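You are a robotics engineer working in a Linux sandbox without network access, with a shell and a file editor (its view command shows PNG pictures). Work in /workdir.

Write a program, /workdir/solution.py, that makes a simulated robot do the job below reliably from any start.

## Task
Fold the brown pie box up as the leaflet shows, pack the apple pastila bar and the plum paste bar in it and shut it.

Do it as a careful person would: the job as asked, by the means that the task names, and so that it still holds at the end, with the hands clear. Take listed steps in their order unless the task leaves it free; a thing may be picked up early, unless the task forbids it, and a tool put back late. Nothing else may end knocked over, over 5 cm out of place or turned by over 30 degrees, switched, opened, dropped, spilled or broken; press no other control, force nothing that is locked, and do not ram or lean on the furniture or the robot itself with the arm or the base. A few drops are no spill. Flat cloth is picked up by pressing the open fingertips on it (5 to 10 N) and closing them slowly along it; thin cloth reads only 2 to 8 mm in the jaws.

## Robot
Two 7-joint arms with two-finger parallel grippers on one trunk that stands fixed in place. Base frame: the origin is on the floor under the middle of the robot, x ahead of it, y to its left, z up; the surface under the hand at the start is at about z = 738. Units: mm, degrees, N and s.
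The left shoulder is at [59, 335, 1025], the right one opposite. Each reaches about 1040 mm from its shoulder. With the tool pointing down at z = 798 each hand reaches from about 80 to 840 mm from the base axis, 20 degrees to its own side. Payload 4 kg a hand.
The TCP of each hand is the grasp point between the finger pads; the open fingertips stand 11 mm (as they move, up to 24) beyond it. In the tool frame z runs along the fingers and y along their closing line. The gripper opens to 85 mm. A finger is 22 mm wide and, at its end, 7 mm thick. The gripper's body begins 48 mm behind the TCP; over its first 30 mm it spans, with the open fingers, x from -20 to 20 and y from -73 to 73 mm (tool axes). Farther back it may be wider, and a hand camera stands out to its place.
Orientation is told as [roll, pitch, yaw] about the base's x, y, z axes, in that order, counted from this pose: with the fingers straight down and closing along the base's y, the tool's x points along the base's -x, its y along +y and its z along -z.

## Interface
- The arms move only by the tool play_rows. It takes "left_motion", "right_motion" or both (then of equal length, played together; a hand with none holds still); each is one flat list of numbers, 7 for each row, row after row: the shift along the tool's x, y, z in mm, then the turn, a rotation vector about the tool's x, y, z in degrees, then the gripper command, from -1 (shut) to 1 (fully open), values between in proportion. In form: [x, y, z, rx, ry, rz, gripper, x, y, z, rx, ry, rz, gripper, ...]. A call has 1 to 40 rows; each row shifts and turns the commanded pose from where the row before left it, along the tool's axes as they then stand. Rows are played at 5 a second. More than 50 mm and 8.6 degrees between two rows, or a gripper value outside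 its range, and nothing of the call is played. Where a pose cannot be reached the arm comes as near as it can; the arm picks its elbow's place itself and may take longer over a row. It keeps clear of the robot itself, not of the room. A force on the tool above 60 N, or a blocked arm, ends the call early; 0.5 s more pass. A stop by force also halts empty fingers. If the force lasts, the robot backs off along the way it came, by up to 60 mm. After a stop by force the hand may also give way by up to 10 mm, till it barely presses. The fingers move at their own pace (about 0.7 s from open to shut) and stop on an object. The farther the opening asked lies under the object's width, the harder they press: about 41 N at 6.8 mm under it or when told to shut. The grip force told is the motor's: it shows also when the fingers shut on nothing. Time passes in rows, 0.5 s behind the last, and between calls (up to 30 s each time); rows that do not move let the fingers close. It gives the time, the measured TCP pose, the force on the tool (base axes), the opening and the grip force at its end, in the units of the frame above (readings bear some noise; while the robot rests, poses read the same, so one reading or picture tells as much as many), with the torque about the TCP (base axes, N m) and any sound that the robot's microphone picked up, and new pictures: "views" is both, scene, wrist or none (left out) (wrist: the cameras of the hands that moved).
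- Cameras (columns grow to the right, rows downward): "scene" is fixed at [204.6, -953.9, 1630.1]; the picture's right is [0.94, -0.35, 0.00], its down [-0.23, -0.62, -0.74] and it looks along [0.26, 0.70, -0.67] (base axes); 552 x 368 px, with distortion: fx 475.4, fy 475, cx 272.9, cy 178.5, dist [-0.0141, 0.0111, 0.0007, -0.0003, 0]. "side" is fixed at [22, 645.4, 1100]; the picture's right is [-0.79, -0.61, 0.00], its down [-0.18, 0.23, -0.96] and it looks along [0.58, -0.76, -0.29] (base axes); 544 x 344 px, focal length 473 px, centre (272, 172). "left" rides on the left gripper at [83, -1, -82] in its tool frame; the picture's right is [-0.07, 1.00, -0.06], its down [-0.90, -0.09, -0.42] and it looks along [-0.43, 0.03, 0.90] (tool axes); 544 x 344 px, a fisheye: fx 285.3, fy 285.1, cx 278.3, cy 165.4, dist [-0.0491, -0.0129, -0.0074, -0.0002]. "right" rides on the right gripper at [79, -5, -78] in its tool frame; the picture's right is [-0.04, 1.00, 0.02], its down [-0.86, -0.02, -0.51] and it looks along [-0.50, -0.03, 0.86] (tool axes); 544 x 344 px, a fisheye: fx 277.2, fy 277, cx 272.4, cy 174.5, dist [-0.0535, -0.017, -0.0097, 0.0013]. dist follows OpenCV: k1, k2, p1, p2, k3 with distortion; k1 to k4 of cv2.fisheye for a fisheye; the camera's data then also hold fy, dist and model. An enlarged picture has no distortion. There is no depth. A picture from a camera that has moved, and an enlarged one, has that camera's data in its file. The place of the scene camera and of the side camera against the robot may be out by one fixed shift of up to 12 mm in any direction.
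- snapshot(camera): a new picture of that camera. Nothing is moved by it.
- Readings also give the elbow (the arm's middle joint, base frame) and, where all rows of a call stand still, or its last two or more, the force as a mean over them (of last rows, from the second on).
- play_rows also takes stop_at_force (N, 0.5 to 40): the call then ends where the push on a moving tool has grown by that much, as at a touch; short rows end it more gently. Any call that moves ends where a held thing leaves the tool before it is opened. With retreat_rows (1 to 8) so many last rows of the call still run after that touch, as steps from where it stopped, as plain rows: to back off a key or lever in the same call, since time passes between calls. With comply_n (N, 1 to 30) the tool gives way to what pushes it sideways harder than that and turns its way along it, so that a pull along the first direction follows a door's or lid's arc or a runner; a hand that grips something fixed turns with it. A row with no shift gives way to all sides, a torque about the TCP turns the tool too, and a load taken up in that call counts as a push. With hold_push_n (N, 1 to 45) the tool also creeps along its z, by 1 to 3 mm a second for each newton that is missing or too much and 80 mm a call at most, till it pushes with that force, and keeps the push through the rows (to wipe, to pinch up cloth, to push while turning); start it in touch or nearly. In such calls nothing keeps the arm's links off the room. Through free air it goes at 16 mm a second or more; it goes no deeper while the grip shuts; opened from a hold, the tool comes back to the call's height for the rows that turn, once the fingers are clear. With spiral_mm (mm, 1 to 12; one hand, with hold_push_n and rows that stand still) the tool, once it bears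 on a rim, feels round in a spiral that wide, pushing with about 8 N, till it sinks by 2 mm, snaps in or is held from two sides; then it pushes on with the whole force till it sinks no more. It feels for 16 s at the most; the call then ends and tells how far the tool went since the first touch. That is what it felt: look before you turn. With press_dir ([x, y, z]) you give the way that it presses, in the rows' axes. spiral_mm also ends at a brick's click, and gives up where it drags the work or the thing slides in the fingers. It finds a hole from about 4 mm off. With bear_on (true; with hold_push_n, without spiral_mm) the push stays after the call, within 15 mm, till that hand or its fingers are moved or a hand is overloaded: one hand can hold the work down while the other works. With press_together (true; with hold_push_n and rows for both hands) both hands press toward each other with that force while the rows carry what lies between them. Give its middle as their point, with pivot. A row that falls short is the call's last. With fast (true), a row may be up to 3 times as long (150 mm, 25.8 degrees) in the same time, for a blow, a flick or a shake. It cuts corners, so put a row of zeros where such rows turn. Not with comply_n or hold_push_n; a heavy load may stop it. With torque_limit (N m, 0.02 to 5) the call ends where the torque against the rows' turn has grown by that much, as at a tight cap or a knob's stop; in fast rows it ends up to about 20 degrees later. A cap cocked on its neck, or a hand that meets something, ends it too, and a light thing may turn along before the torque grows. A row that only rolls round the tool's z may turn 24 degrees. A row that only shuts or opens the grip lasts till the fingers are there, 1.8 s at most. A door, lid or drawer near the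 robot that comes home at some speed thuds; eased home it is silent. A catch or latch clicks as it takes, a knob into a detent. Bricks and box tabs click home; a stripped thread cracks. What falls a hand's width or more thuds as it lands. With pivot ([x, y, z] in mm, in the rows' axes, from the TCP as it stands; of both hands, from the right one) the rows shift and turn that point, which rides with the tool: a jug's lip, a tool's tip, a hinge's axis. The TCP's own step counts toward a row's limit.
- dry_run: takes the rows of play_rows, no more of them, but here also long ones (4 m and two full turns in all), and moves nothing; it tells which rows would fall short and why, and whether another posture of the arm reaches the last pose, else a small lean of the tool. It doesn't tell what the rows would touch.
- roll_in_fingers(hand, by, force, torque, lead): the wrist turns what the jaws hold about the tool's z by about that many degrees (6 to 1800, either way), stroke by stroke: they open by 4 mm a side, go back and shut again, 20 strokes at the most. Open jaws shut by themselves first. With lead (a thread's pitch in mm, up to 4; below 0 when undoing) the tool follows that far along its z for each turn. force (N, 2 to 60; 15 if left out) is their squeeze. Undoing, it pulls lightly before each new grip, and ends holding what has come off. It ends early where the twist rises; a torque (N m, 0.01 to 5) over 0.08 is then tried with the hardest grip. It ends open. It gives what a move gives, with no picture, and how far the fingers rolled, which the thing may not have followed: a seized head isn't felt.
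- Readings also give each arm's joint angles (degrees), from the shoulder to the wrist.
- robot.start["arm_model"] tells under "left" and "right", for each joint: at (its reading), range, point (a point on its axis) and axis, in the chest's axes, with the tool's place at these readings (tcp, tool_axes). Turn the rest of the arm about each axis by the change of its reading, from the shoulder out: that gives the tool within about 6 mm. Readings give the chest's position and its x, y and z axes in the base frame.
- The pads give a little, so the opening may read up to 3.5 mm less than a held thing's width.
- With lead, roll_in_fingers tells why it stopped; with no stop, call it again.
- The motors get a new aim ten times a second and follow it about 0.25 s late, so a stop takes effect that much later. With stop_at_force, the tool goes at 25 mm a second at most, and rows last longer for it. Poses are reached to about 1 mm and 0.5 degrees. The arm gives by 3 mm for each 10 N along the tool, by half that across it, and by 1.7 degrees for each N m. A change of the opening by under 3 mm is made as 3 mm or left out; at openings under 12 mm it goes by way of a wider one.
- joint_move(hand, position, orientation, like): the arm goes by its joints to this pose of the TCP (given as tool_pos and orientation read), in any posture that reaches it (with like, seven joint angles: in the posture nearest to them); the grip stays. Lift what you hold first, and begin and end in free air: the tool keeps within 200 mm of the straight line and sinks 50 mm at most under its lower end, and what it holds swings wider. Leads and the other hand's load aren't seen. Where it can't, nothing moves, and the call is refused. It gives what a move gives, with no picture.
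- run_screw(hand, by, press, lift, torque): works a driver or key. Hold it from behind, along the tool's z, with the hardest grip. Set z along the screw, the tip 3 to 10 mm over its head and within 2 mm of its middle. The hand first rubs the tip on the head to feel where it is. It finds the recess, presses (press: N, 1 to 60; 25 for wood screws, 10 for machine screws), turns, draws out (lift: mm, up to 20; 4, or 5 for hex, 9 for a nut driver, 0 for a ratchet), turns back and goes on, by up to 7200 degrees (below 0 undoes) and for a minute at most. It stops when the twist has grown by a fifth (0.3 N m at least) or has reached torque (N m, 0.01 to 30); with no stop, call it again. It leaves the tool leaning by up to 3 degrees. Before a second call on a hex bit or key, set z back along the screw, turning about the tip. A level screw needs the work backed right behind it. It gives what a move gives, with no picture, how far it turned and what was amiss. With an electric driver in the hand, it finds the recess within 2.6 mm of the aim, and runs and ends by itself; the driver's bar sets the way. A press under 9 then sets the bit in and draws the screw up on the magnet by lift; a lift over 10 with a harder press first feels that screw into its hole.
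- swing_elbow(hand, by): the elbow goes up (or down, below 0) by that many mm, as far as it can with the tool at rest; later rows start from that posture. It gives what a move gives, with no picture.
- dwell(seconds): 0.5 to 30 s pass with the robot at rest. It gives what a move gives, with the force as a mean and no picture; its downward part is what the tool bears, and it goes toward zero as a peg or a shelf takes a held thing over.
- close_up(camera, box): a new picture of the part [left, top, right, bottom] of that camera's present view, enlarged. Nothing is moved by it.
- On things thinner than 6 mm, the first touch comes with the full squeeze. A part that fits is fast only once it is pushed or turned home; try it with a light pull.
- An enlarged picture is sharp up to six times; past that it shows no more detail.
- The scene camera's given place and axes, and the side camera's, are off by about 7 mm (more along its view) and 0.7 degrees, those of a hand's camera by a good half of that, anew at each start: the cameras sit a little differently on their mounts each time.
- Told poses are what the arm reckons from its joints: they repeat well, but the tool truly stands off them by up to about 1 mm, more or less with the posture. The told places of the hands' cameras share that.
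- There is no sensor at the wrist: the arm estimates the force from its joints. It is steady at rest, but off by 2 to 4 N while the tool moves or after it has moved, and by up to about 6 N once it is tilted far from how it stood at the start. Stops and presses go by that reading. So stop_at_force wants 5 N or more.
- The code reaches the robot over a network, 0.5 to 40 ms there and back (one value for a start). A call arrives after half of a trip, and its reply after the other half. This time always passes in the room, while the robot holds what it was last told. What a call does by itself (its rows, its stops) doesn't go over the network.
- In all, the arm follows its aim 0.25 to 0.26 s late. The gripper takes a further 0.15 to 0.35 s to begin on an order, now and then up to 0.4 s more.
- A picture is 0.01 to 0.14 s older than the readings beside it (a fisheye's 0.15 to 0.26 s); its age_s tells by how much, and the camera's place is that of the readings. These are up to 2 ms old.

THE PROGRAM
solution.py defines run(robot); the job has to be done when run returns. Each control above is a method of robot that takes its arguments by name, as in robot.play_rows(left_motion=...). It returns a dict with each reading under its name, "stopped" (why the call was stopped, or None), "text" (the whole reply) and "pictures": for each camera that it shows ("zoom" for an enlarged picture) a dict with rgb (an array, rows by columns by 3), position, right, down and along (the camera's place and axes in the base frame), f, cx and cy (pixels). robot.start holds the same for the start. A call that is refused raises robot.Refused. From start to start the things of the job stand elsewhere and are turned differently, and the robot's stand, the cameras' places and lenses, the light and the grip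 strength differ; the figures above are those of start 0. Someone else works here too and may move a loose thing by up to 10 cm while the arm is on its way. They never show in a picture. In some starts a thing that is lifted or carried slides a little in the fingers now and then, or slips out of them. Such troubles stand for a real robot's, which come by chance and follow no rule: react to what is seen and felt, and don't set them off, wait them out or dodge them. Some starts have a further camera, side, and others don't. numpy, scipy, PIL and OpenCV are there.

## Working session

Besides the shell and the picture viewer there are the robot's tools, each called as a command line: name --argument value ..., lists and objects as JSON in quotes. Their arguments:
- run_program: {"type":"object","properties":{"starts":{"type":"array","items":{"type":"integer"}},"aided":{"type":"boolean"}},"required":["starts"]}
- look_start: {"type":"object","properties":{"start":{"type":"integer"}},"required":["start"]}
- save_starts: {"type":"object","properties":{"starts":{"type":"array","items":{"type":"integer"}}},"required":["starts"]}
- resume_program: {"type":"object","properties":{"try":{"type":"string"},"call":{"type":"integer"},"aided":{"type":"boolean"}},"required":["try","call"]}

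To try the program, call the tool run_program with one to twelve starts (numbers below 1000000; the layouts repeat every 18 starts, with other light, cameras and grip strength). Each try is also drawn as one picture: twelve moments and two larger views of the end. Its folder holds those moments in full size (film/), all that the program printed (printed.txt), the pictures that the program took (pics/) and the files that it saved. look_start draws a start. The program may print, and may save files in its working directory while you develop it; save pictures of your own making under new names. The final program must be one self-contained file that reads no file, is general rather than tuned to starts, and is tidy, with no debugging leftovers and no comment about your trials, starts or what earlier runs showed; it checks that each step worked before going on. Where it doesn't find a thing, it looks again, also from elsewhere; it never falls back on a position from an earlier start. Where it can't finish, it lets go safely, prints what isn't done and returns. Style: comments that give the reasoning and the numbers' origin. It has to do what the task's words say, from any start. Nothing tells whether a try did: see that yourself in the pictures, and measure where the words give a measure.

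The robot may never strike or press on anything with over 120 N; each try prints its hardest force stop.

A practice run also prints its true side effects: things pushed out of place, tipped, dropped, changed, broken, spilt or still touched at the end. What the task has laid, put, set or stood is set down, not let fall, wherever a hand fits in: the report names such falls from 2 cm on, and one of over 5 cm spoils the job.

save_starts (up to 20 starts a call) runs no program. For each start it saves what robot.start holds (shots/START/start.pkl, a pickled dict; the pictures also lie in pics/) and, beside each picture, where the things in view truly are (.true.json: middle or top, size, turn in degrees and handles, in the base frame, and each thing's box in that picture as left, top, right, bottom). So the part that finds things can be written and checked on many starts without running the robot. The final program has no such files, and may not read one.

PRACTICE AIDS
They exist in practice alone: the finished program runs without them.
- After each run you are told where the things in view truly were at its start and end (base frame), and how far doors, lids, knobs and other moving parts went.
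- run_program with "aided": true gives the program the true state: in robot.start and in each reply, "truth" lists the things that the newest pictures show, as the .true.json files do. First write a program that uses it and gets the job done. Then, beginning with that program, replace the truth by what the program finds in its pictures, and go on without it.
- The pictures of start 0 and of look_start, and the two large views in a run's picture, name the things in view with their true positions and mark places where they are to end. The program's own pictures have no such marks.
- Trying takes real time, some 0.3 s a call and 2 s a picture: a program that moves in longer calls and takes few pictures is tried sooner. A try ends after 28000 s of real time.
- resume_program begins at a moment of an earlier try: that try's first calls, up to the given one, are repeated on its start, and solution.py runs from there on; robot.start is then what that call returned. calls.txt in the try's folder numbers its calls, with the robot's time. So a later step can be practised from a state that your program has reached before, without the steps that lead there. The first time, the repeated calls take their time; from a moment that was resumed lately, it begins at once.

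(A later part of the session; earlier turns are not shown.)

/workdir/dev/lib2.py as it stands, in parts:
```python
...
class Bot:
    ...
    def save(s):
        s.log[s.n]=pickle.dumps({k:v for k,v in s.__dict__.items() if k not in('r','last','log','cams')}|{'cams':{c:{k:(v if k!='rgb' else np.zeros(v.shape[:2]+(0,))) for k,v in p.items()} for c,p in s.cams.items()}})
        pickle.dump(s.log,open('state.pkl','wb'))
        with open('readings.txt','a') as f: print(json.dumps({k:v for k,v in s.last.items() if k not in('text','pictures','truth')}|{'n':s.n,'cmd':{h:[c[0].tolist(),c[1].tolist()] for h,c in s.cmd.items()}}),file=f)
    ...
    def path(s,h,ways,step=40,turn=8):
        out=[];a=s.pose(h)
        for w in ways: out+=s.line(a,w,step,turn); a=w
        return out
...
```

run_program --starts '[300017,412345,523456,634567,745678,856789,967890,178901,289012,390123]'

```text
start 300017: the program ran to its end; ended at 791 s after 251 calls; force stops 0; side effects: none; picture: runs/118_start300017/film.png
truly, at the start (base frame, mm): brown pie box middle [439.0, -225.0, 738.0], turned 171.0 degrees; apple pastila bar middle [596.0, 134.0, 755.0], turned -102.0 degrees; brown pie box inside top [439.0, -226.0, 739.0], turned 171.0 degrees; plum paste bar middle [671.0, 180.0, 755.0], turned 88.0 degrees; sweets board middle [633.0, 161.0, 742.0], turned -178.0 degrees; brown pie box left side middle [544.0, -242.0, 738.0], turned to -0.0 degrees (shut 90.0, open 0.0); brown pie box back wall middle [423.0, -323.0, 738.0], turned to -0.0 degrees (shut 90.0, open 0.0); brown pie box left back ear middle [528.0, -337.0, 738.0], turned to 0.0 degrees (shut 90.0, open 0.0); brown pie box front wall middle [455.0, -126.0, 738.0], turned to -0.0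 degrees (shut 90.0, open 0.0); brown pie box left front ear middle [559.0, -145.0, 738.0], turned to -0.0 degrees (shut 90.0, open 0.0); brown pie box wall top middle [460.0, -95.0, 738.0], turned to -0.0 degrees (shut 90.0, open 0.0); brown pie box right side middle [334.0, -208.0, 738.0], turned to -0.0 degrees (shut 90.0, open 0.0); brown pie box right back ear middle [319.0, -303.0, 738.0], turned to 0.0 degrees (shut 90.0, open 0.0); brown pie box inner wall middle [465.0, -64.0, 738.0], turned to -0.0 degrees (shut 90.0, open 0.0); brown pie box lid middle [408.0, -416.0, 738.0], turned to -0.0 degrees (shut 90.0, open 0.0); brown pie box left lid wing middle [501.0, -434.0, 738.0], turned to 0.0 degrees (shut 90.0, open 0.0)
truly, at the end (base frame, mm): brown pie box middle [544.0, -122.0, 738.0], turned 166.0 degrees; apple pastila bar middle [553.0, -91.0, 750.0], turned -15.0 degrees; brown pie box inside top [543.0, -123.0, 739.0], turned 166.0 degrees; plum paste bar middle [537.0, -149.0, 750.0], turned 166.0 degrees; orange t-shirt middle [543.0, -716.0, 768.0], its own corners (two of the hem, then the upper outer ends) [[542.0, -795.0, 738.0], [538.0, -723.0, 738.0], [644.0, -674.0, 737.0], [462.0, -765.0, 737.0]], the middle of its top edge [571.0, -634.0, 741.0], 21% lying open; brown pie box back wall middle [526.0, -192.0, 766.0], turned to 87.8 degrees (shut 90.0, open 0.0); brown pie box right back ear middle [480.0, -176.0, 766.0], turned to 89.5 degrees (shut 90.0, open 0.0); brown pie box left back ear middle [574.0, -200.0, 766.0], turned to 89.5 degrees (shut 90.0, open 0.0); sweets board middle [633.0, 161.0, 742.0], turned -178.0 degrees; brown pie box lid middle [542.0, -129.0, 794.0], turned to 92.9 degrees (shut 90.0, open 0.0)
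truly, parts that move: brown pie box left side turns from 90 (shut) to 0 (open) degrees: -0 at the start, -0 to 161.6 on the way, 89.7 at the end; brown pie box back wall turns from 90 (shut) to 0 (open) degrees: -0 at the start, -1.6 to 90.5 on the way, 87.8 at the end; brown pie box left back ear turns from 90 (shut) to 0 (open) degrees: 0 at the start, -78.9 to 150.1 on the way, 89.5 at the end; brown pie box front wall turns from 90 (shut) to 0 (open) degrees: -0 at the start, -0.2 to 90.5 on the way, 89.5 at the end; brown pie box left front ear turns from 90 (shut) to 0 (open) degrees: -0 at the start, -78.9 to 150.1 on the way, 89.6 at the end; brown pie box wall top turns from 90 (shut) to 0 (open) degrees: -0 at the start, -0.2 to 94.6 on the way, 90.3 at the end; brown pie box right side turns from 90 (shut) to 0 (open) degrees: -0 at the start, -0 to 161.8 on the way, 89.7 at the end; brown pie box right back ear turns from 90 (shut) to 0 (open) degrees: 0 at the start, -78.9 to 150.7 on the way, 89.5 at the end
The box is folded, packed and shut.

start 412345: the program ran to its end; ended at 817 s after 264 calls; force stops 0; side effects: none; picture: runs/118_start412345/film.png
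truly, at the start (base frame, mm): brown pie box middle [605.0, -243.0, 743.0], turned 147.0 degrees; apple pastila bar middle [727.0, 136.0, 762.0], turned -122.0 degrees; brown pie box inside top [604.0, -245.0, 744.0], turned 147.0 degrees; plum paste bar middle [769.0, 92.0, 762.0], turned -124.0 degrees; brown pie box back wall middle [547.0, -333.0, 743.0], turned to -0.0 degrees (shut 90.0, open 0.0); brown pie box right back ear middle [467.0, -280.0, 743.0], turned to 0.0 degrees (shut 90.0, open 0.0); brown pie box left back ear middle [627.0, -385.0, 743.0], turned to 0.0 degrees (shut 90.0, open 0.0); brown pie box right side middle [526.0, -191.0, 743.0], turned to -0.0 degrees (shut 90.0, open 0.0); brown pie box lid middle [491.0, -418.0, 743.0], turned to 0.0 degrees (shut 90.0, open 0.0); brown pie box left side middle [685.0, -296.0, 743.0], turned to -0.0 degrees (shut 90.0, open 0.0); brown pie box right lid wing middle [418.0, -374.0, 743.0], turned to 0.0 degrees (shut 90.0, open 0.0); brown pie box left lid wing middle [560.0, -467.0, 743.0], turned to 0.0 degrees (shut 90.0, open 0.0); brown pie box front wall middle [664.0, -154.0, 743.0], turned to -0.0 degrees (shut 90.0, open 0.0); brown pie box right front ear middle [584.0, -103.0, 743.0], turned to -0.0 degrees (shut 90.0, open 0.0); sweets board middle [745.0, 119.0, 748.0], turned -31.0 degrees; brown pie box left front ear middle [743.0, -207.0, 743.0], turned to -0.0 degrees (shut 90.0, open 0.0)
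truly, at the end (base frame, mm): brown pie box middle [566.0, -132.0, 743.0], turned 173.0 degrees; apple pastila bar middle [574.0, -88.0, 755.0], turned 173.0 degrees; brown pie box inside top [566.0, -134.0, 744.0], turned 173.0 degrees; plum paste bar middle [565.0, -152.0, 755.0], turned 173.0 degrees; brown pie box right back ear middle [513.0, -205.0, 768.0], turned to 89.4 degrees (shut 90.0, open 0.0); brown pie box back wall middle [556.0, -215.0, 768.0], turned to 87.5 degrees (shut 90.0, open 0.0); brown pie box left back ear middle [599.0, -216.0, 768.0], turned to 89.4 degrees (shut 90.0, open 0.0); orange t-shirt middle [646.0, -748.0, 773.0], its own corners (two of the hem, then the upper outer ends) [[647.0, -827.0, 743.0], [642.0, -755.0, 743.0], [747.0, -703.0, 743.0], [567.0, -799.0, 743.0]], the middle of its top edge [672.0, -665.0, 746.0], 21% lying open; brown pie box lid middle [565.0, -139.0, 791.0], turned to 93.7 degrees (shut 90.0, open 0.0); brown pie box right lid wing middle [502.0, -128.0, 772.0], turned to 94.6 degrees (shut 90.0, open 0.0); brown pie box right side middle [496.0, -123.0, 768.0], turned to 89.7 degrees (shut 90.0, open 0.0)
truly, parts that move: brown pie box back wall turns from 90 (shut) to 0 (open) degrees: -0 at the start, -1.9 to 90.5 on the way, 87.5 at the end; brown pie box right back ear turns from 90 (shut) to 0 (open) degrees: 0 at the start, -78.9 to 150.5 on the way, 89.4 at the end; brown pie box left back ear turns from 90 (shut) to 0 (open) degrees: 0 at the start, -76.6 to 149.8 on the way, 89.4 at the end; brown pie box right side turns from 90 (shut) to 0 (open) degrees: -0 at the start, -0 to 161.4 on the way, 89.7 at the end; brown pie box lid turns from 90 (shut) to 0 (open) degrees: 0 at the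 start, -2.1 to 93.7 on the way, 93.7 at the end; brown pie box left side turns from 90 (shut) to 0 (open) degrees: -0 at the start, -0 to 160.6 on the way, 89.7 at the end; brown pie box right lid wing turns from 90 (shut) to 0 (open) degrees: 0 at the start, -0.2 to 172 on the way, 94.6 at the end; brown pie box left lid wing turns from 90 (shut) to 0 (open) degrees: 0 at the start, 0 to 172 on the way, 94.1 at the end
The box is folded, packed and shut.

start 523456: the program ran to its end; ended at 799 s after 252 calls; force stops 0; side effects: none; picture: runs/118_start523456/film.png
truly, at the start (base frame, mm): brown pie box middle [550.0, -223.0, 742.0], turned 166.0 degrees; apple pastila bar middle [498.0, 128.0, 761.0], turned 167.0 degrees; brown pie box inside top [550.0, -225.0, 743.0], turned 166.0 degrees; plum paste bar middle [519.0, 204.0, 761.0], turned 170.0 degrees; brown pie box right back ear middle [424.0, -306.0, 742.0], turned to 0.0 degrees (shut 90.0, open 0.0); brown pie box right side middle [450.0, -199.0, 742.0], turned to -0.0 degrees (shut 90.0, open 0.0); brown pie box back wall middle [524.0, -333.0, 742.0], turned to -0.0 degrees (shut 90.0, open 0.0); brown pie box right lid wing middle [408.0, -420.0, 742.0], turned to 0.0 degrees (shut 90.0, open 0.0); brown pie box lid middle [499.0, -438.0, 742.0], turned to 0.0 degrees (shut 90.0, open 0.0); brown pie box left back ear middle [625.0, -354.0, 742.0], turned to 0.0 degrees (shut 90.0, open 0.0); brown pie box right front ear middle [476.0, -93.0, 742.0], turned to -0.0 degrees (shut 90.0, open 0.0); sweets board middle [517.0, 166.0, 747.0], turned 75.0 degrees; brown pie box left side middle [651.0, -248.0, 742.0], turned to -0.0 degrees (shut 90.0, open 0.0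); brown pie box front wall middle [577.0, -114.0, 742.0], turned to -0.0 degrees (shut 90.0, open 0.0); brown pie box wall top middle [584.0, -82.0, 742.0], turned to -0.0 degrees (shut 90.0, open 0.0); brown pie box left lid wing middle [587.0, -463.0, 742.0], turned to 0.0 degrees (shut 90.0, open 0.0)
truly, at the end (base frame, mm): brown pie box middle [539.0, -125.0, 742.0], turned 165.0 degrees; apple pastila bar middle [552.0, -83.0, 754.0], turned 166.0 degrees; brown pie box inside top [538.0, -127.0, 743.0], turned 165.0 degrees; plum paste bar middle [534.0, -144.0, 754.0], turned 165.0 degrees; orange t-shirt middle [577.0, -657.0, 772.0], its own corners (two of the hem, then the upper outer ends) [[578.0, -737.0, 742.0], [573.0, -664.0, 742.0], [677.0, -612.0, 741.0], [498.0, -709.0, 741.0]], the middle of its top edge [603.0, -575.0, 745.0], 21% lying open; sweets board middle [517.0, 166.0, 747.0], turned 75.0 degrees; brown pie box back wall middle [517.0, -207.0, 771.0], turned to 87.9 degrees (shut 90.0, open 0.0); brown pie box right back ear middle [475.0, -192.0, 771.0], turned to 89.5 degrees (shut 90.0, open 0.0); brown pie box left back ear middle [562.0, -214.0, 771.0], turned to 89.5 degrees (shut 90.0, open 0.0); brown pie box lid middle [537.0, -132.0, 799.0], turned to 92.5 degrees (shut 90.0, open 0.0); brown pie box right lid wing middle [472.0, -111.0, 777.0], turned to 95.1 degrees (shut 90.0, open 0.0)
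truly, parts that move: brown pie box right back ear turns from 90 (shut) to 0 (open) degrees: 0 at the start, -78.9 to 149.9 on the way, 89.5 at the end; brown pie box right side turns from 90 (shut) to 0 (open) degrees: -0 at the start, -0 to 161.5 on the way, 89.4 at the end; brown pie box back wall turns from 90 (shut) to 0 (open) degrees: -0 at the start, -2.5 to 90.4 on the way, 87.9 at the end; brown pie box right lid wing turns from 90 (shut) to 0 (open) degrees: 0 at the start, -0.1 to 172 on the way, 95.1 at the end; brown pie box lid turns from 90 (shut) to 0 (open) degrees: 0 at the start, -2.7 to 92.5 on the way, 92.5 at the end; brown pie box left back ear turns from 90 (shut) to 0 (open) degrees: 0 at the start, -77.6 to 149.8 on the way, 89.5 at the end; brown pie box right front ear turns from 90 (shut) to 0 (open) degrees: -0 at the start, -78.9 to 149.4 on the way, 89.6 at the end; brown pie box left side turns from 90 (shut) to 0 (open) degrees: -0 at the start, -0 to 161.1 on the way, 89.4 at the end
The box is folded, packed and shut.

start 634567: the program ran to its end; ended at 787 s after 252 calls; force stops 0; side effects: none; picture: runs/118_start634567/film.png
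truly, at the start (base frame, mm): brown pie box middle [580.0, -178.0, 732.0], turned 175.0 degrees; apple pastila bar middle [453.0, 117.0, 750.0], turned -24.0 degrees; brown pie box inside top [580.0, -180.0, 733.0], turned 175.0 degrees; plum paste bar middle [504.0, 201.0, 750.0], turned -17.0 degrees; sweets board middle [475.0, 161.0, 736.0], turned -116.0 degrees; brown pie box right back ear middle [466.0, -274.0, 732.0], turned to 0.0 degrees (shut 90.0, open 0.0); brown pie box back wall middle [570.0, -285.0, 732.0], turned to -0.0 degrees (shut 90.0, open 0.0); brown pie box right side middle [476.0, -168.0, 732.0], turned to -0.0 degrees (shut 90.0, open 0.0); brown pie box right lid wing middle [467.0, -381.0, 732.0], turned to 0.0 degrees (shut 90.0, open 0.0); brown pie box lid middle [561.0, -386.0, 732.0], turned to 0.0 degrees (shut 90.0, open 0.0); brown pie box inner wall middle [595.0, -15.0, 732.0], turned to -0.0 degrees (shut 90.0, open 0.0); brown pie box wall top middle [593.0, -43.0, 732.0], turned to -0.0 degrees (shut 90.0, open 0.0); brown pie box left back ear middle [674.0, -294.0, 732.0], turned to 0.0 degrees (shut 90.0, open 0.0); brown pie box right front ear middle [486.0, -59.0, 732.0], turned to -0.0 degrees (shut 90.0, open 0.0); brown pie box left lid wing middle [654.0, -398.0, 732.0], turned to 0.0 degrees (shut 90.0, open 0.0); brown pie box left side middle [685.0, -187.0, 732.0], turned to -0.0 degrees (shut 90.0, open 0.0)
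truly, at the end (base frame, mm): brown pie box middle [542.0, -129.0, 732.0], turned 166.0 degrees; apple pastila bar middle [552.0, -89.0, 744.0], turned -15.0 degrees; brown pie box inside top [541.0, -131.0, 733.0], turned 166.0 degrees; plum paste bar middle [537.0, -147.0, 744.0], turned -15.0 degrees; orange t-shirt middle [572.0, -682.0, 762.0], its own corners (two of the hem, then the upper outer ends) [[574.0, -761.0, 732.0], [568.0, -689.0, 732.0], [672.0, -636.0, 731.0], [493.0, -734.0, 731.0]], the middle of its top edge [597.0, -599.0, 735.0], 21% lying open; sweets board middle [475.0, 161.0, 736.0], turned -116.0 degrees; brown pie box back wall middle [521.0, -210.0, 757.0], turned to 87.6 degrees (shut 90.0, open 0.0); brown pie box right back ear middle [471.0, -193.0, 757.0], turned to 89.4 degrees (shut 90.0, open 0.0); brown pie box left back ear middle [572.0, -219.0, 757.0], turned to 89.4 degrees (shut 90.0, open 0.0); brown pie box lid middle [540.0, -136.0, 779.0], turned to 94.3 degrees (shut 90.0, open 0.0)
truly, parts that move: brown pie box right back ear turns from 90 (shut) to 0 (open) degrees: 0 at the start, -78.9 to 149.9 on the way, 89.4 at the end; brown pie box back wall turns from 90 (shut) to 0 (open) degrees: -0 at the start, -1.8 to 90.5 on the way, 87.6 at the end; brown pie box right side turns from 90 (shut) to 0 (open) degrees: -0 at the start, -0 to 161.4 on the way, 89.9 at the end; brown pie box right lid wing turns from 90 (shut) to 0 (open) degrees: 0 at the start, 0 to 172 on the way, 94.5 at the end; brown pie box lid turns from 90 (shut) to 0 (open) degrees: 0 at the start, -2.5 to 94.3 on the way, 94.3 at the end; brown pie box inner wall turns from 90 (shut) to 0 (open) degrees: -0 at the start, -0 to 106.4 on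 the way, 87.2 at the end; brown pie box wall top turns from 90 (shut) to 0 (open) degrees: -0 at the start, -0.2 to 96.9 on the way, 91.9 at the end; brown pie box left back ear turns from 90 (shut) to 0 (open) degrees: 0 at the start, -76.8 to 150.5 on the way, 89.4 at the end
The box is folded, packed and shut.

start 745678: the program ran to its end; ended at 841 s after 263 calls; force stops 0; side effects: none; picture: runs/118_start745678/film.png
truly, at the start (base frame, mm): brown pie box middle [566.0, -242.0, 739.0], turned -169.0 degrees; apple pastila bar middle [437.0, 100.0, 756.0], turned 84.0 degrees; brown pie box inside top [566.0, -244.0, 740.0], turned -169.0 degrees; plum paste bar middle [523.0, 112.0, 756.0], turned 97.0 degrees; sweets board middle [486.0, 105.0, 743.0], turned 173.0 degrees; brown pie box right back ear middle [477.0, -365.0, 739.0], turned to 0.0 degrees (shut 90.0, open 0.0); brown pie box back wall middle [586.0, -346.0, 739.0], turned to -0.0 degrees (shut 90.0, open 0.0); brown pie box right side middle [457.0, -264.0, 739.0], turned to -0.0 degrees (shut 90.0, open 0.0); brown pie box right lid wing middle [508.0, -467.0, 739.0], turned to 0.0 degrees (shut 90.0, open 0.0); brown pie box lid middle [605.0, -445.0, 739.0], turned to 0.0 degrees (shut 90.0, open 0.0); brown pie box left back ear middle [694.0, -322.0, 739.0], turned to 0.0 degrees (shut 90.0, open 0.0); brown pie box inner wall middle [533.0, -76.0, 739.0], turned to 0.0 degrees (shut 90.0, open 0.0); brown pie box left side middle [675.0, -221.0, 739.0], turned to -0.0 degrees (shut 90.0, open 0.0); brown pie box left lid wing middle [704.0, -429.0, 739.0], turned to 0.0 degrees (shut 90.0, open 0.0); brown pie box right front ear middle [437.0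, -161.0, 739.0], turned to -0.0 degrees (shut 90.0, open 0.0); brown pie box front wall middle [546.0, -139.0, 739.0], turned to -0.0 degrees (shut 90.0, open 0.0)
truly, at the end (base frame, mm): brown pie box middle [575.0, -128.0, 739.0], turned 168.0 degrees; apple pastila bar middle [585.0, -92.0, 751.0], turned 167.0 degrees; brown pie box inside top [574.0, -130.0, 740.0], turned 168.0 degrees; plum paste bar middle [572.0, -150.0, 751.0], turned 168.0 degrees; brown pie box right back ear middle [508.0, -190.0, 768.0], turned to 89.5 degrees (shut 90.0, open 0.0); brown pie box back wall middle [559.0, -205.0, 768.0], turned to 87.9 degrees (shut 90.0, open 0.0); sweets board middle [486.0, 105.0, 743.0], turned 173.0 degrees; orange t-shirt middle [665.0, -699.0, 769.0], its own corners (two of the hem, then the upper outer ends) [[676.0, -778.0, 739.0], [661.0, -706.0, 739.0], [759.0, -642.0, 739.0], [593.0, -760.0, 739.0]], the middle of its top edge [680.0, -614.0, 742.0], 21% lying open; brown pie box left back ear middle [611.0, -212.0, 768.0], turned to 89.5 degrees (shut 90.0, open 0.0); brown pie box lid middle [573.0, -135.0, 795.0], turned to 93.1 degrees (shut 90.0, open 0.0); brown pie box right lid wing middle [500.0, -117.0, 773.0], turned to 95.4 degrees (shut 90.0, open 0.0)
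truly, parts that move: brown pie box right back ear turns from 90 (shut) to 0 (open) degrees: 0 at the start, -78.9 to 149.6 on the way, 89.5 at the end; brown pie box back wall turns from 90 (shut) to 0 (open) degrees: -0 at the start, -1.9 to 90.5 on the way, 87.9 at the end; brown pie box right side turns from 90 (shut) to 0 (open) degrees: -0 at the start, -0 to 161.8 on the way, 89.7 at the end; brown pie box right lid wing turns from 90 (shut) to 0 (open) degrees: 0 at the start, -0.4 to 172 on the way, 95.4 at the end; brown pie box lid turns from 90 (shut) to 0 (open) degrees: 0 at the start, -1.7 to 93.1 on the way, 93.1 at the end; brown pie box left back ear turns from 90 (shut) to 0 (open) degrees: 0 at the start, -78.4 to 150.5 on the way, 89.5 at the end; brown pie box inner wall turns from 90 (shut) to 0 (open) degrees: 0 at the start, 0 to 127.8 on the way, 90.3 at the end; brown pie box left side turns from 90 (shut) to 0 (open) degrees: -0 at the start, -0 to 161.3 on the way, 89.7 at the end
The box is folded, packed and shut.

start 856789: the program ran to its end; ended at 810 s after 258 calls; force stops 0; side effects: none; picture: runs/118_start856789/film.png
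truly, at the start (base frame, mm): brown pie box middle [484.0, -354.0, 737.0], turned 171.0 degrees; apple pastila bar middle [504.0, 49.0, 755.0], turned 75.0 degrees; brown pie box inside top [484.0, -355.0, 739.0], turned 171.0 degrees; plum paste bar middle [583.0, 68.0, 755.0], turned 74.0 degrees; brown pie box left lid wing middle [550.0, -571.0, 737.0], turned to 0.0 degrees (shut 90.0, open 0.0); brown pie box lid middle [454.0, -553.0, 737.0], turned to 0.0 degrees (shut 90.0, open 0.0); brown pie box left back ear middle [576.0, -472.0, 737.0], turned to 0.0 degrees (shut 90.0, open 0.0); brown pie box back wall middle [469.0, -456.0, 737.0], turned to -0.0 degrees (shut 90.0, open 0.0); brown pie box lid flap middle [440.0, -646.0, 737.0], turned to 0.0 degrees (shut 90.0, open 0.0); brown pie box right lid wing middle [357.0, -542.0, 737.0], turned to 0.0 degrees (shut 90.0, open 0.0); brown pie box right back ear middle [362.0, -440.0, 737.0], turned to 0.0 degrees (shut 90.0, open 0.0); brown pie box left side middle [592.0, -370.0, 737.0], turned to -0.0 degrees (shut 90.0, open 0.0); orange t-shirt middle [567.0, -819.0, 768.0], its own corners (two of the hem, then the upper outer ends) [[562.0, -898.0, 737.0], [563.0, -825.0, 737.0], [671.0, -782.0, 737.0], [484.0, -864.0, 737.0]], the middle of its top edge [600.0, -739.0, 741.0], 21% lying open; brown pie box right side middle [377.0, -337.0, 737.0], turned to -0.0 degrees (shut 90.0, open 0.0); sweets board middle [551.0, 56.0, 742.0], turned 178.0 degrees; pie box leaflet middle [827.0, -430.0, 868.0], turned -84.0 degrees
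truly, at the end (base frame, mm): brown pie box middle [528.0, -194.0, 737.0], turned 169.0 degrees; apple pastila bar middle [536.0, -155.0, 749.0], turned 168.0 degrees; brown pie box inside top [527.0, -196.0, 739.0], turned 169.0 degrees; plum paste bar middle [525.0, -214.0, 749.0], turned 169.0 degrees; brown pie box back wall middle [513.0, -272.0, 763.0], turned to 87.7 degrees (shut 90.0, open 0.0); brown pie box right back ear middle [461.0, -258.0, 763.0], turned to 89.5 degrees (shut 90.0, open 0.0); brown pie box left back ear middle [567.0, -278.0, 763.0], turned to 89.5 degrees (shut 90.0, open 0.0); brown pie box lid middle [526.0, -201.0, 787.0], turned to 93.9 degrees (shut 90.0, open 0.0); brown pie box right lid wing middle [452.0, -184.0, 767.0], turned to 94.9 degrees (shut 90.0, open 0.0); brown pie box right side middle [447.0, -179.0, 763.0], turned to 90.6 degrees (shut 90.0, open 0.0); brown pie box left lid wing middle [602.0, -213.0, 767.0], turned to 94.9 degrees (shut 90.0, open 0.0); brown pie box left side middle [609.0, -209.0, 763.0], turned to 90.3 degrees (shut 90.0, open 0.0); pie box leaflet middle [827.0, -430.0, 868.0], turned -84.0 degrees; brown pie box wall top middle [542.0, -121.0, 789.0], turned to 91.4 degrees (shut 90.0, open 0.0); orange t-shirt middle [567.0, -819.0, 768.0], its own corners (two of the hem, then the upper outer ends) [[562.0, -898.0, 737.0], [563.0, -825.0, 737.0], [671.0, -782.0, 737.0], [484.0, -864.0, 737.0]], the middle of its top edge [600.0, -739.0, 741.0], 21% lying open
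truly, parts that move: brown pie box left lid wing turns from 90 (shut) to 0 (open) degrees: 0 at the start, 0 to 172 on the way, 94.9 at the end; brown pie box lid turns from 90 (shut) to 0 (open) degrees: 0 at the start, -2.1 to 93.9 on the way, 93.9 at the end; brown pie box left back ear turns from 90 (shut) to 0 (open) degrees: 0 at the start, -77.9 to 150.4 on the way, 89.5 at the end; brown pie box back wall turns from 90 (shut) to 0 (open) degrees: -0 at the start, -1.8 to 90.5 on the way, 87.7 at the end; brown pie box lid flap turns from 90 (shut) to 0 (open) degrees: 0 at the start, -1.5 to 105.1 on the way, 85.8 at the end; brown pie box right lid wing turns from 90 (shut) to 0 (open) degrees: 0 at the start, -0.6 to 172 on the way, 94.9 at the end; brown pie box right back ear turns from 90 (shut) to 0 (open) degrees: 0 at the start, -78.9 to 150.1 on the way, 89.5 at the end; brown pie box left side turns from 90 (shut) to 0 (open) degrees: -0 at the start, -0 to 160.8 on the way, 90.3 at the end
The box is folded, packed and shut.

start 967890: the program ran to its end; ended at 811 s after 258 calls; force stops 0; side effects: none; picture: runs/118_start967890/film.png
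truly, at the start (base frame, mm): brown pie box middle [581.0, -277.0, 746.0], turned -179.0 degrees; apple pastila bar middle [510.0, 108.0, 764.0], turned -141.0 degrees; brown pie box inside top [581.0, -279.0, 748.0], turned -179.0 degrees; plum paste bar middle [471.0, 164.0, 764.0], turned 43.0 degrees; sweets board middle [510.0, 133.0, 751.0], turned 135.0 degrees; brown pie box right side middle [477.0, -280.0, 746.0], turned to -0.0 degrees (shut 90.0, open 0.0); brown pie box right back ear middle [480.0, -389.0, 746.0], turned to 0.0 degrees (shut 90.0, open 0.0); brown pie box right front ear middle [474.0, -169.0, 746.0], turned to -0.0 degrees (shut 90.0, open 0.0); brown pie box back wall middle [584.0, -387.0, 746.0], turned to -0.0 degrees (shut 90.0, open 0.0); brown pie box front wall middle [578.0, -167.0, 746.0], turned to -0.0 degrees (shut 90.0, open 0.0); brown pie box inner wall middle [577.0, -109.0, 746.0], turned to 0.0 degrees (shut 90.0, open 0.0); brown pie box right lid wing middle [493.0, -497.0, 746.0], turned to 0.0 degrees (shut 90.0, open 0.0); brown pie box wall top middle [578.0, -138.0, 746.0], turned to 0.0 degrees (shut 90.0, open 0.0); brown pie box lid middle [587.0, -492.0, 746.0], turned to 0.0 degrees (shut 90.0, open 0.0); brown pie box left side middle [686.0, -274.0, 746.0], turned to -0.0 degrees (shut 90.0, open 0.0); brown pie box left back ear middle [688.0, -384.0, 746.0], turned to 0.0 degrees (shut 90.0, open 0.0)
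truly, at the end (base frame, mm): brown pie box middle [543.0, -122.0, 746.0], turned 166.0 degrees; apple pastila bar middle [554.0, -81.0, 758.0], turned 166.0 degrees; brown pie box inside top [543.0, -124.0, 748.0], turned 166.0 degrees; plum paste bar middle [537.0, -140.0, 758.0], turned -14.0 degrees; sweets board middle [510.0, 133.0, 751.0], turned 135.0 degrees; brown pie box back wall middle [522.0, -205.0, 772.0], turned to 87.6 degrees (shut 90.0, open 0.0); brown pie box right back ear middle [475.0, -189.0, 772.0], turned to 89.5 degrees (shut 90.0, open 0.0); brown pie box left back ear middle [572.0, -213.0, 772.0], turned to 89.5 degrees (shut 90.0, open 0.0); orange t-shirt middle [635.0, -712.0, 776.0], its own corners (two of the hem, then the upper outer ends) [[646.0, -791.0, 746.0], [632.0, -719.0, 746.0], [729.0, -655.0, 746.0], [563.0, -773.0, 746.0]], the middle of its top edge [651.0, -627.0, 750.0], 21% lying open; brown pie box lid middle [541.0, -129.0, 798.0], turned to 92.6 degrees (shut 90.0, open 0.0)
truly, parts that move: brown pie box right side turns from 90 (shut) to 0 (open) degrees: -0 at the start, -0 to 161.5 on the way, 89.7 at the end; brown pie box right back ear turns from 90 (shut) to 0 (open) degrees: 0 at the start, -78.9 to 149.9 on the way, 89.5 at the end; brown pie box right front ear turns from 90 (shut) to 0 (open) degrees: -0 at the start, -78.9 to 149.7 on the way, 89.6 at the end; brown pie box back wall turns from 90 (shut) to 0 (open) degrees: -0 at the start, -2.1 to 90.5 on the way, 87.6 at the end; brown pie box front wall turns from 90 (shut) to 0 (open) degrees: -0 at the start, -0 to 90.6 on the way, 89.4 at the end; brown pie box inner wall turns from 90 (shut) to 0 (open) degrees: 0 at the start, 0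 to 127.3 on the way, 89.9 at the end; brown pie box right lid wing turns from 90 (shut) to 0 (open) degrees: 0 at the start, 0 to 172 on the way, 95.1 at the end; brown pie box wall top turns from 90 (shut) to 0 (open) degrees: 0 at the start, -0.2 to 94.6 on the way, 89.3 at the end
The box is folded, packed and shut.

start 178901: the program ran to its end; ended at 820 s after 260 calls; force stops 0; side effects: none; picture: runs/118_start178901/film.png
truly, at the start (base frame, mm): brown pie box middle [511.0, -104.0, 745.0], turned 155.0 degrees; apple pastila bar middle [585.0, 302.0, 763.0], turned 95.0 degrees; brown pie box inside top [511.0, -106.0, 747.0], turned 155.0 degrees; plum paste bar middle [529.0, 240.0, 763.0], turned 95.0 degrees; brown pie box back wall middle [467.0, -201.0, 745.0], turned to -0.0 degrees (shut 90.0, open 0.0); brown pie box right back ear middle [368.0, -152.0, 745.0], turned to 0.0 degrees (shut 90.0, open 0.0); sweets board middle [556.0, 271.0, 750.0], turned -162.0 degrees; brown pie box right side middle [411.0, -58.0, 745.0], turned to -0.0 degrees (shut 90.0, open 0.0); brown pie box lid middle [425.0, -292.0, 745.0], turned to -0.0 degrees (shut 90.0, open 0.0); brown pie box right lid wing middle [334.0, -254.0, 745.0], turned to 0.0 degrees (shut 90.0, open 0.0); brown pie box left back ear middle [569.0, -244.0, 745.0], turned to 0.0 degrees (shut 90.0, open 0.0); brown pie box left side middle [612.0, -150.0, 745.0], turned to -0.0 degrees (shut 90.0, open 0.0); brown pie box front wall middle [555.0, -8.0, 745.0], turned to -0.0 degrees (shut 90.0, open 0.0); brown pie box right front ear middle [455.0, 37.0, 745.0], turned to -0.0 degrees (shut 90.0, open 0.0); brown pie box wall top middle [569.0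, 21.0, 745.0], turned to -0.0 degrees (shut 90.0, open 0.0); brown pie box left lid wing middle [514.0, -337.0, 745.0], turned to 0.0 degrees (shut 90.0, open 0.0)
truly, at the end (base frame, mm): brown pie box middle [555.0, -124.0, 745.0], turned 168.0 degrees; apple pastila bar middle [563.0, -87.0, 757.0], turned 166.0 degrees; brown pie box inside top [554.0, -125.0, 747.0], turned 168.0 degrees; plum paste bar middle [549.0, -145.0, 757.0], turned 168.0 degrees; sweets board middle [556.0, 271.0, 750.0], turned -162.0 degrees; orange t-shirt middle [642.0, -574.0, 776.0], its own corners (two of the hem, then the upper outer ends) [[654.0, -652.0, 745.0], [639.0, -581.0, 745.0], [736.0, -516.0, 745.0], [571.0, -636.0, 745.0]], the middle of its top edge [657.0, -489.0, 749.0], 21% lying open; brown pie box back wall middle [538.0, -200.0, 774.0], turned to 87.9 degrees (shut 90.0, open 0.0); brown pie box right back ear middle [488.0, -185.0, 774.0], turned to 89.5 degrees (shut 90.0, open 0.0); brown pie box left back ear middle [590.0, -207.0, 774.0], turned to 89.5 degrees (shut 90.0, open 0.0); brown pie box lid middle [553.0, -131.0, 801.0], turned to 93.6 degrees (shut 90.0, open 0.0); brown pie box right lid wing middle [480.0, -112.0, 779.0], turned to 95.4 degrees (shut 90.0, open 0.0)
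truly, parts that move: brown pie box back wall turns from 90 (shut) to 0 (open) degrees: -0 at the start, -2 to 90.4 on the way, 87.9 at the end; brown pie box right back ear turns from 90 (shut) to 0 (open) degrees: 0 at the start, -78.9 to 150.2 on the way, 89.5 at the end; brown pie box right side turns from 90 (shut) to 0 (open) degrees: -0 at the start, -0 to 161.8 on the way, 89.7 at the end; brown pie box lid turns from 90 (shut) to 0 (open) degrees: -0 at the start, -1.3 to 93.6 on the way, 93.6 at the end; brown pie box right lid wing turns from 90 (shut) to 0 (open) degrees: 0 at the start, -0.2 to 172 on the way, 95.4 at the end; brown pie box left back ear turns from 90 (shut) to 0 (open) degrees: 0 at the start, -78.5 to 149.7 on the way, 89.5 at the end; brown pie box left side turns from 90 (shut) to 0 (open) degrees: -0 at the start, -0 to 161.3 on the way, 89.7 at the end; brown pie box front wall turns from 90 (shut) to 0 (open) degrees: -0 at the start, -0 to 90.5 on the way, 89.5 at the end
The box is folded, packed and shut.

start 289012: the program ran to its end; ended at 809 s after 256 calls; force stops 0; side effects: none; picture: runs/118_start289012/film.png
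truly, at the start (base frame, mm): brown pie box middle [680.0, -194.0, 732.0], turned 179.0 degrees; apple pastila bar middle [569.0, 233.0, 750.0], turned -116.0 degrees; brown pie box inside top [680.0, -196.0, 734.0], turned 179.0 degrees; plum paste bar middle [617.0, 182.0, 750.0], turned 73.0 degrees; brown pie box right side middle [585.0, -193.0, 732.0], turned to -0.0 degrees (shut 90.0, open 0.0); brown pie box right back ear middle [584.0, -292.0, 732.0], turned to 0.0 degrees (shut 90.0, open 0.0); brown pie box right front ear middle [587.0, -94.0, 732.0], turned to -0.0 degrees (shut 90.0, open 0.0); brown pie box back wall middle [679.0, -294.0, 732.0], turned to -0.0 degrees (shut 90.0, open 0.0); brown pie box front wall middle [682.0, -94.0, 732.0], turned to -0.0 degrees (shut 90.0, open 0.0); brown pie box right lid wing middle [593.0, -390.0, 732.0], turned to 0.0 degrees (shut 90.0, open 0.0); brown pie box wall top middle [682.0, -66.0, 732.0], turned to -0.0 degrees (shut 90.0, open 0.0); sweets board middle [593.0, 212.0, 737.0], turned -35.0 degrees; brown pie box inner wall middle [683.0, -39.0, 732.0], turned to 0.0 degrees (shut 90.0, open 0.0); brown pie box lid middle [677.0, -389.0, 732.0], turned to 0.0 degrees (shut 90.0, open 0.0); brown pie box left side middle [776.0, -196.0, 732.0], turned to -0.0 degrees (shut 90.0, open 0.0); brown pie box left back ear middle [774.0, -295.0, 732.0], turned to 0.0 degrees (shut 90.0, open 0.0)
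truly, at the end (base frame, mm): brown pie box middle [584.0, -129.0, 732.0], turned 170.0 degrees; apple pastila bar middle [592.0, -93.0, 744.0], turned 170.0 degrees; brown pie box inside top [584.0, -130.0, 734.0], turned 170.0 degrees; plum paste bar middle [581.0, -153.0, 744.0], turned -10.0 degrees; sweets board middle [593.0, 212.0, 737.0], turned -35.0 degrees; orange t-shirt middle [684.0, -638.0, 762.0], its own corners (two of the hem, then the upper outer ends) [[690.0, -717.0, 732.0], [681.0, -645.0, 732.0], [782.0, -587.0, 732.0], [608.0, -694.0, 732.0]], the middle of its top edge [706.0, -554.0, 736.0], 21% lying open; brown pie box right back ear middle [530.0, -193.0, 757.0], turned to 89.4 degrees (shut 90.0, open 0.0); brown pie box back wall middle [572.0, -204.0, 757.0], turned to 87.5 degrees (shut 90.0, open 0.0); brown pie box left back ear middle [615.0, -207.0, 757.0], turned to 89.4 degrees (shut 90.0, open 0.0)
truly, parts that move: brown pie box right side turns from 90 (shut) to 0 (open) degrees: -0 at the start, -0 to 161.5 on the way, 89.8 at the end; brown pie box right back ear turns from 90 (shut) to 0 (open) degrees: 0 at the start, -78.9 to 148.9 on the way, 89.4 at the end; brown pie box right front ear turns from 90 (shut) to 0 (open) degrees: -0 at the start, -78.9 to 149.4 on the way, 89.5 at the end; brown pie box back wall turns from 90 (shut) to 0 (open) degrees: -0 at the start, -1.4 to 90.5 on the way, 87.5 at the end; brown pie box front wall turns from 90 (shut) to 0 (open) degrees: -0 at the start, -0.1 to 90.6 on the way, 89.4 at the end; brown pie box right lid wing turns from 90 (shut) to 0 (open) degrees: 0 at the start, 0 to 172 on the way, 94.7 at the end; brown pie box wall top turns from 90 (shut) to 0 (open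) degrees: -0 at the start, -0.3 to 95 on the way, 90.3 at the end; brown pie box inner wall turns from 90 (shut) to 0 (open) degrees: 0 at the start, 0 to 135.6 on the way, 88.9 at the end
The box is folded, packed and shut.

start 390123: the program ran to its end; ended at 802 s after 255 calls; force stops 0; side effects: none; picture: runs/118_start390123/film.png
truly, at the start (base frame, mm): brown pie box middle [623.0, -236.0, 747.0], turned 172.0 degrees; apple pastila bar middle [591.0, 150.0, 764.0], turned 125.0 degrees; brown pie box inside top [623.0, -237.0, 748.0], turned 172.0 degrees; plum paste bar middle [558.0, 79.0, 764.0], turned -57.0 degrees; sweets board middle [577.0, 118.0, 751.0], turned 48.0 degrees; brown pie box right back ear middle [505.0, -315.0, 747.0], turned to 0.0 degrees (shut 90.0, open 0.0); brown pie box right side middle [519.0, -221.0, 747.0], turned to -0.0 degrees (shut 90.0, open 0.0); brown pie box right lid wing middle [502.0, -410.0, 747.0], turned to 0.0 degrees (shut 90.0, open 0.0); brown pie box back wall middle [610.0, -331.0, 747.0], turned to -0.0 degrees (shut 90.0, open 0.0); brown pie box right front ear middle [533.0, -122.0, 747.0], turned to -0.0 degrees (shut 90.0, open 0.0); brown pie box inner wall middle [645.0, -87.0, 747.0], turned to 0.0 degrees (shut 90.0, open 0.0); brown pie box lid middle [597.0, -421.0, 747.0], turned to 0.0 degrees (shut 90.0, open 0.0); brown pie box front wall middle [637.0, -140.0, 747.0], turned to -0.0 degrees (shut 90.0, open 0.0); brown pie box wall top middle [641.0, -113.0, 747.0], turned to -0.0 degrees (shut 90.0, open 0.0); brown pie box left back ear middle [715.0, -345.0, 747.0], turned to 0.0 degrees (shut 90.0, open 0.0); brown pie box lid flap middle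 [585.0, -506.0, 747.0], turned to 0.0 degrees (shut 90.0, open 0.0)
truly, at the end (base frame, mm): brown pie box middle [549.0, -161.0, 747.0], turned 170.0 degrees; apple pastila bar middle [556.0, -127.0, 759.0], turned 170.0 degrees; brown pie box inside top [549.0, -162.0, 748.0], turned 170.0 degrees; plum paste bar middle [544.0, -186.0, 759.0], turned -10.0 degrees; brown pie box right back ear middle [483.0, -219.0, 771.0], turned to 89.4 degrees (shut 90.0, open 0.0); brown pie box back wall middle [536.0, -232.0, 771.0], turned to 87.5 degrees (shut 90.0, open 0.0); brown pie box left back ear middle [591.0, -238.0, 771.0], turned to 89.4 degrees (shut 90.0, open 0.0); orange t-shirt middle [645.0, -697.0, 777.0], its own corners (two of the hem, then the upper outer ends) [[652.0, -776.0, 747.0], [641.0, -704.0, 746.0], [742.0, -645.0, 746.0], [570.0, -754.0, 746.0]], the middle of its top edge [665.0, -612.0, 750.0], 21% lying open; brown pie box lid middle [548.0, -167.0, 793.0], turned to 94.1 degrees (shut 90.0, open 0.0); sweets board middle [577.0, 118.0, 751.0], turned 48.0 degrees; brown pie box right lid wing middle [474.0, -152.0, 775.0], turned to 94.8 degrees (shut 90.0, open 0.0); brown pie box right side middle [469.0, -146.0, 771.0], turned to 89.8 degrees (shut 90.0, open 0.0); brown pie box left lid wing middle [623.0, -178.0, 775.0], turned to 94.6 degrees (shut 90.0, open 0.0); brown pie box left side middle [630.0, -175.0, 771.0], turned to 89.8 degrees (shut 90.0, open 0.0)
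truly, parts that move: brown pie box right back ear turns from 90 (shut) to 0 (open) degrees: 0 at the start, -78.9 to 149.7 on the way, 89.4 at the end; brown pie box right side turns from 90 (shut) to 0 (open) degrees: -0 at the start, -0 to 161.3 on the way, 89.8 at the end; brown pie box right lid wing turns from 90 (shut) to 0 (open) degrees: 0 at the start, -0.2 to 172 on the way, 94.8 at the end; brown pie box back wall turns from 90 (shut) to 0 (open) degrees: -0 at the start, -1.2 to 90.5 on the way, 87.5 at the end; brown pie box right front ear turns from 90 (shut) to 0 (open) degrees: -0 at the start, -78.9 to 149.8 on the way, 89.6 at the end; brown pie box inner wall turns from 90 (shut) to 0 (open) degrees: 0 at the start, 0 to 108.1 on the way, 86.8 at the end; brown pie box lid turns from 90 (shut) to 0 (open) degrees: 0 at the start, -3.7 to 94.1 on the way, 94.1 at the end; brown pie box front wall turns from 90 (shut) to 0 (open) degrees: -0 at the start, -0 to 90.5 on the way, 89.4 at the end
The box is folded, packed and shut.
```

```bash
cd /workdir && cmp solution.py tmp/final_118.py && echo same && for d in runs/118_start*; do echo "$d left_pics=$(ls $d/pics/*left.png | wc -l) right_pics=$(ls $d/pics/*right.png | wc -l) joint_moves=$(grep -c joint_move $d/calls.txt) calls=$(wc -l < $d/calls.txt) printed=[$(cat $d/printed.txt | tr '\n' '|')]"; done; ls runs/118_start300017 runs/118_start300017/film; head -5 runs/118_start300017/calls.txt
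python3 - <<'E'
import glob, os
from PIL import Image, ImageDraw
ds = sorted(glob.glob('runs/118_start*'))
W,H=544,344
im = Image.new('RGB',(W*3,H*4))
for i,d in enumerate(ds):
    ps = sorted(glob.glob(d+'/pics/*.png'))
    n=0
    for p in reversed(ps):
        if p.endswith('left.png'): n+=1
        elif p.endswith('right.png'): break
    print(d,'trailing left',n, [os.path.basename(p) for p in ps[-3:]])
    p = sorted(glob.glob(d+'/pics/*left.png'))[-1]
    t = Image.open(p).convert('RGB').resize((W,H))
    ImageDraw.Draw(t).text((5,5),d.split('start')[-1],fill=(255,255,0))
    im.paste(t,((i%3)*W,(i//3)*H))
im.save('tmp/end_118.png')
E
```

```text
same
runs/118_start178901 left_pics=20 right_pics=18 joint_moves=2 calls=260 printed=[The box is folded, packed and shut.|]
runs/118_start289012 left_pics=20 right_pics=18 joint_moves=2 calls=256 printed=[The box is folded, packed and shut.|]
runs/118_start300017 left_pics=20 right_pics=17 joint_moves=2 calls=251 printed=[The box is folded, packed and shut.|]
runs/118_start390123 left_pics=20 right_pics=18 joint_moves=2 calls=255 printed=[The box is folded, packed and shut.|]
runs/118_start412345 left_pics=20 right_pics=18 joint_moves=2 calls=264 printed=[The box is folded, packed and shut.|]
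runs/118_start523456 left_pics=20 right_pics=17 joint_moves=2 calls=252 printed=[The box is folded, packed and shut.|]
runs/118_start634567 left_pics=20 right_pics=17 joint_moves=2 calls=252 printed=[The box is folded, packed and shut.|]
runs/118_start745678 left_pics=20 right_pics=19 joint_moves=2 calls=263 printed=[The box is folded, packed and shut.|]
runs/118_start856789 left_pics=20 right_pics=18 joint_moves=2 calls=258 printed=[The box is folded, packed and shut.|]
runs/118_start967890 left_pics=20 right_pics=18 joint_moves=2 calls=258 printed=[The box is folded, packed and shut.|]
runs/118_start300017:
calls.txt
film
film.png
pics
printed.txt
solution.py

runs/118_start300017/film:
00_0s.png
01_28s.png
02_71s.png
03_97s.png
04_132s.png
05_174s.png
06_244s.png
07_320s.png
08_403s.png
09_505s.png
10_696s.png
11_791s.png
1 8.0 s joint_move
2 16.4 s joint_move
3 18.1 s play_rows
4 22.9 s play_rows
5 28.4 s play_rows
runs/118_start178901 trailing left 15 ['290_left.png', '306_left.png', '307_left.png']
runs/118_start289012 trailing left 15 ['286_left.png', '302_left.png', '303_left.png']
runs/118_start300017 trailing left 15 ['280_left.png', '297_left.png', '298_left.png']
runs/118_start390123 trailing left 15 ['285_left.png', '301_left.png', '302_left.png']
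runs/118_start412345 trailing left 15 ['294_left.png', '310_left.png', '311_left.png']
runs/118_start523456 trailing left 15 ['281_left.png', '298_left.png', '299_left.png']
runs/118_start634567 trailing left 15 ['282_left.png', '298_left.png', '299_left.png']
runs/118_start745678 trailing left 15 ['294_left.png', '310_left.png', '311_left.png']
runs/118_start856789 trailing left 15 ['289_left.png', '305_left.png', '306_left.png']
runs/118_start967890 trailing left 15 ['288_left.png', '304_left.png', '305_left.png']
```

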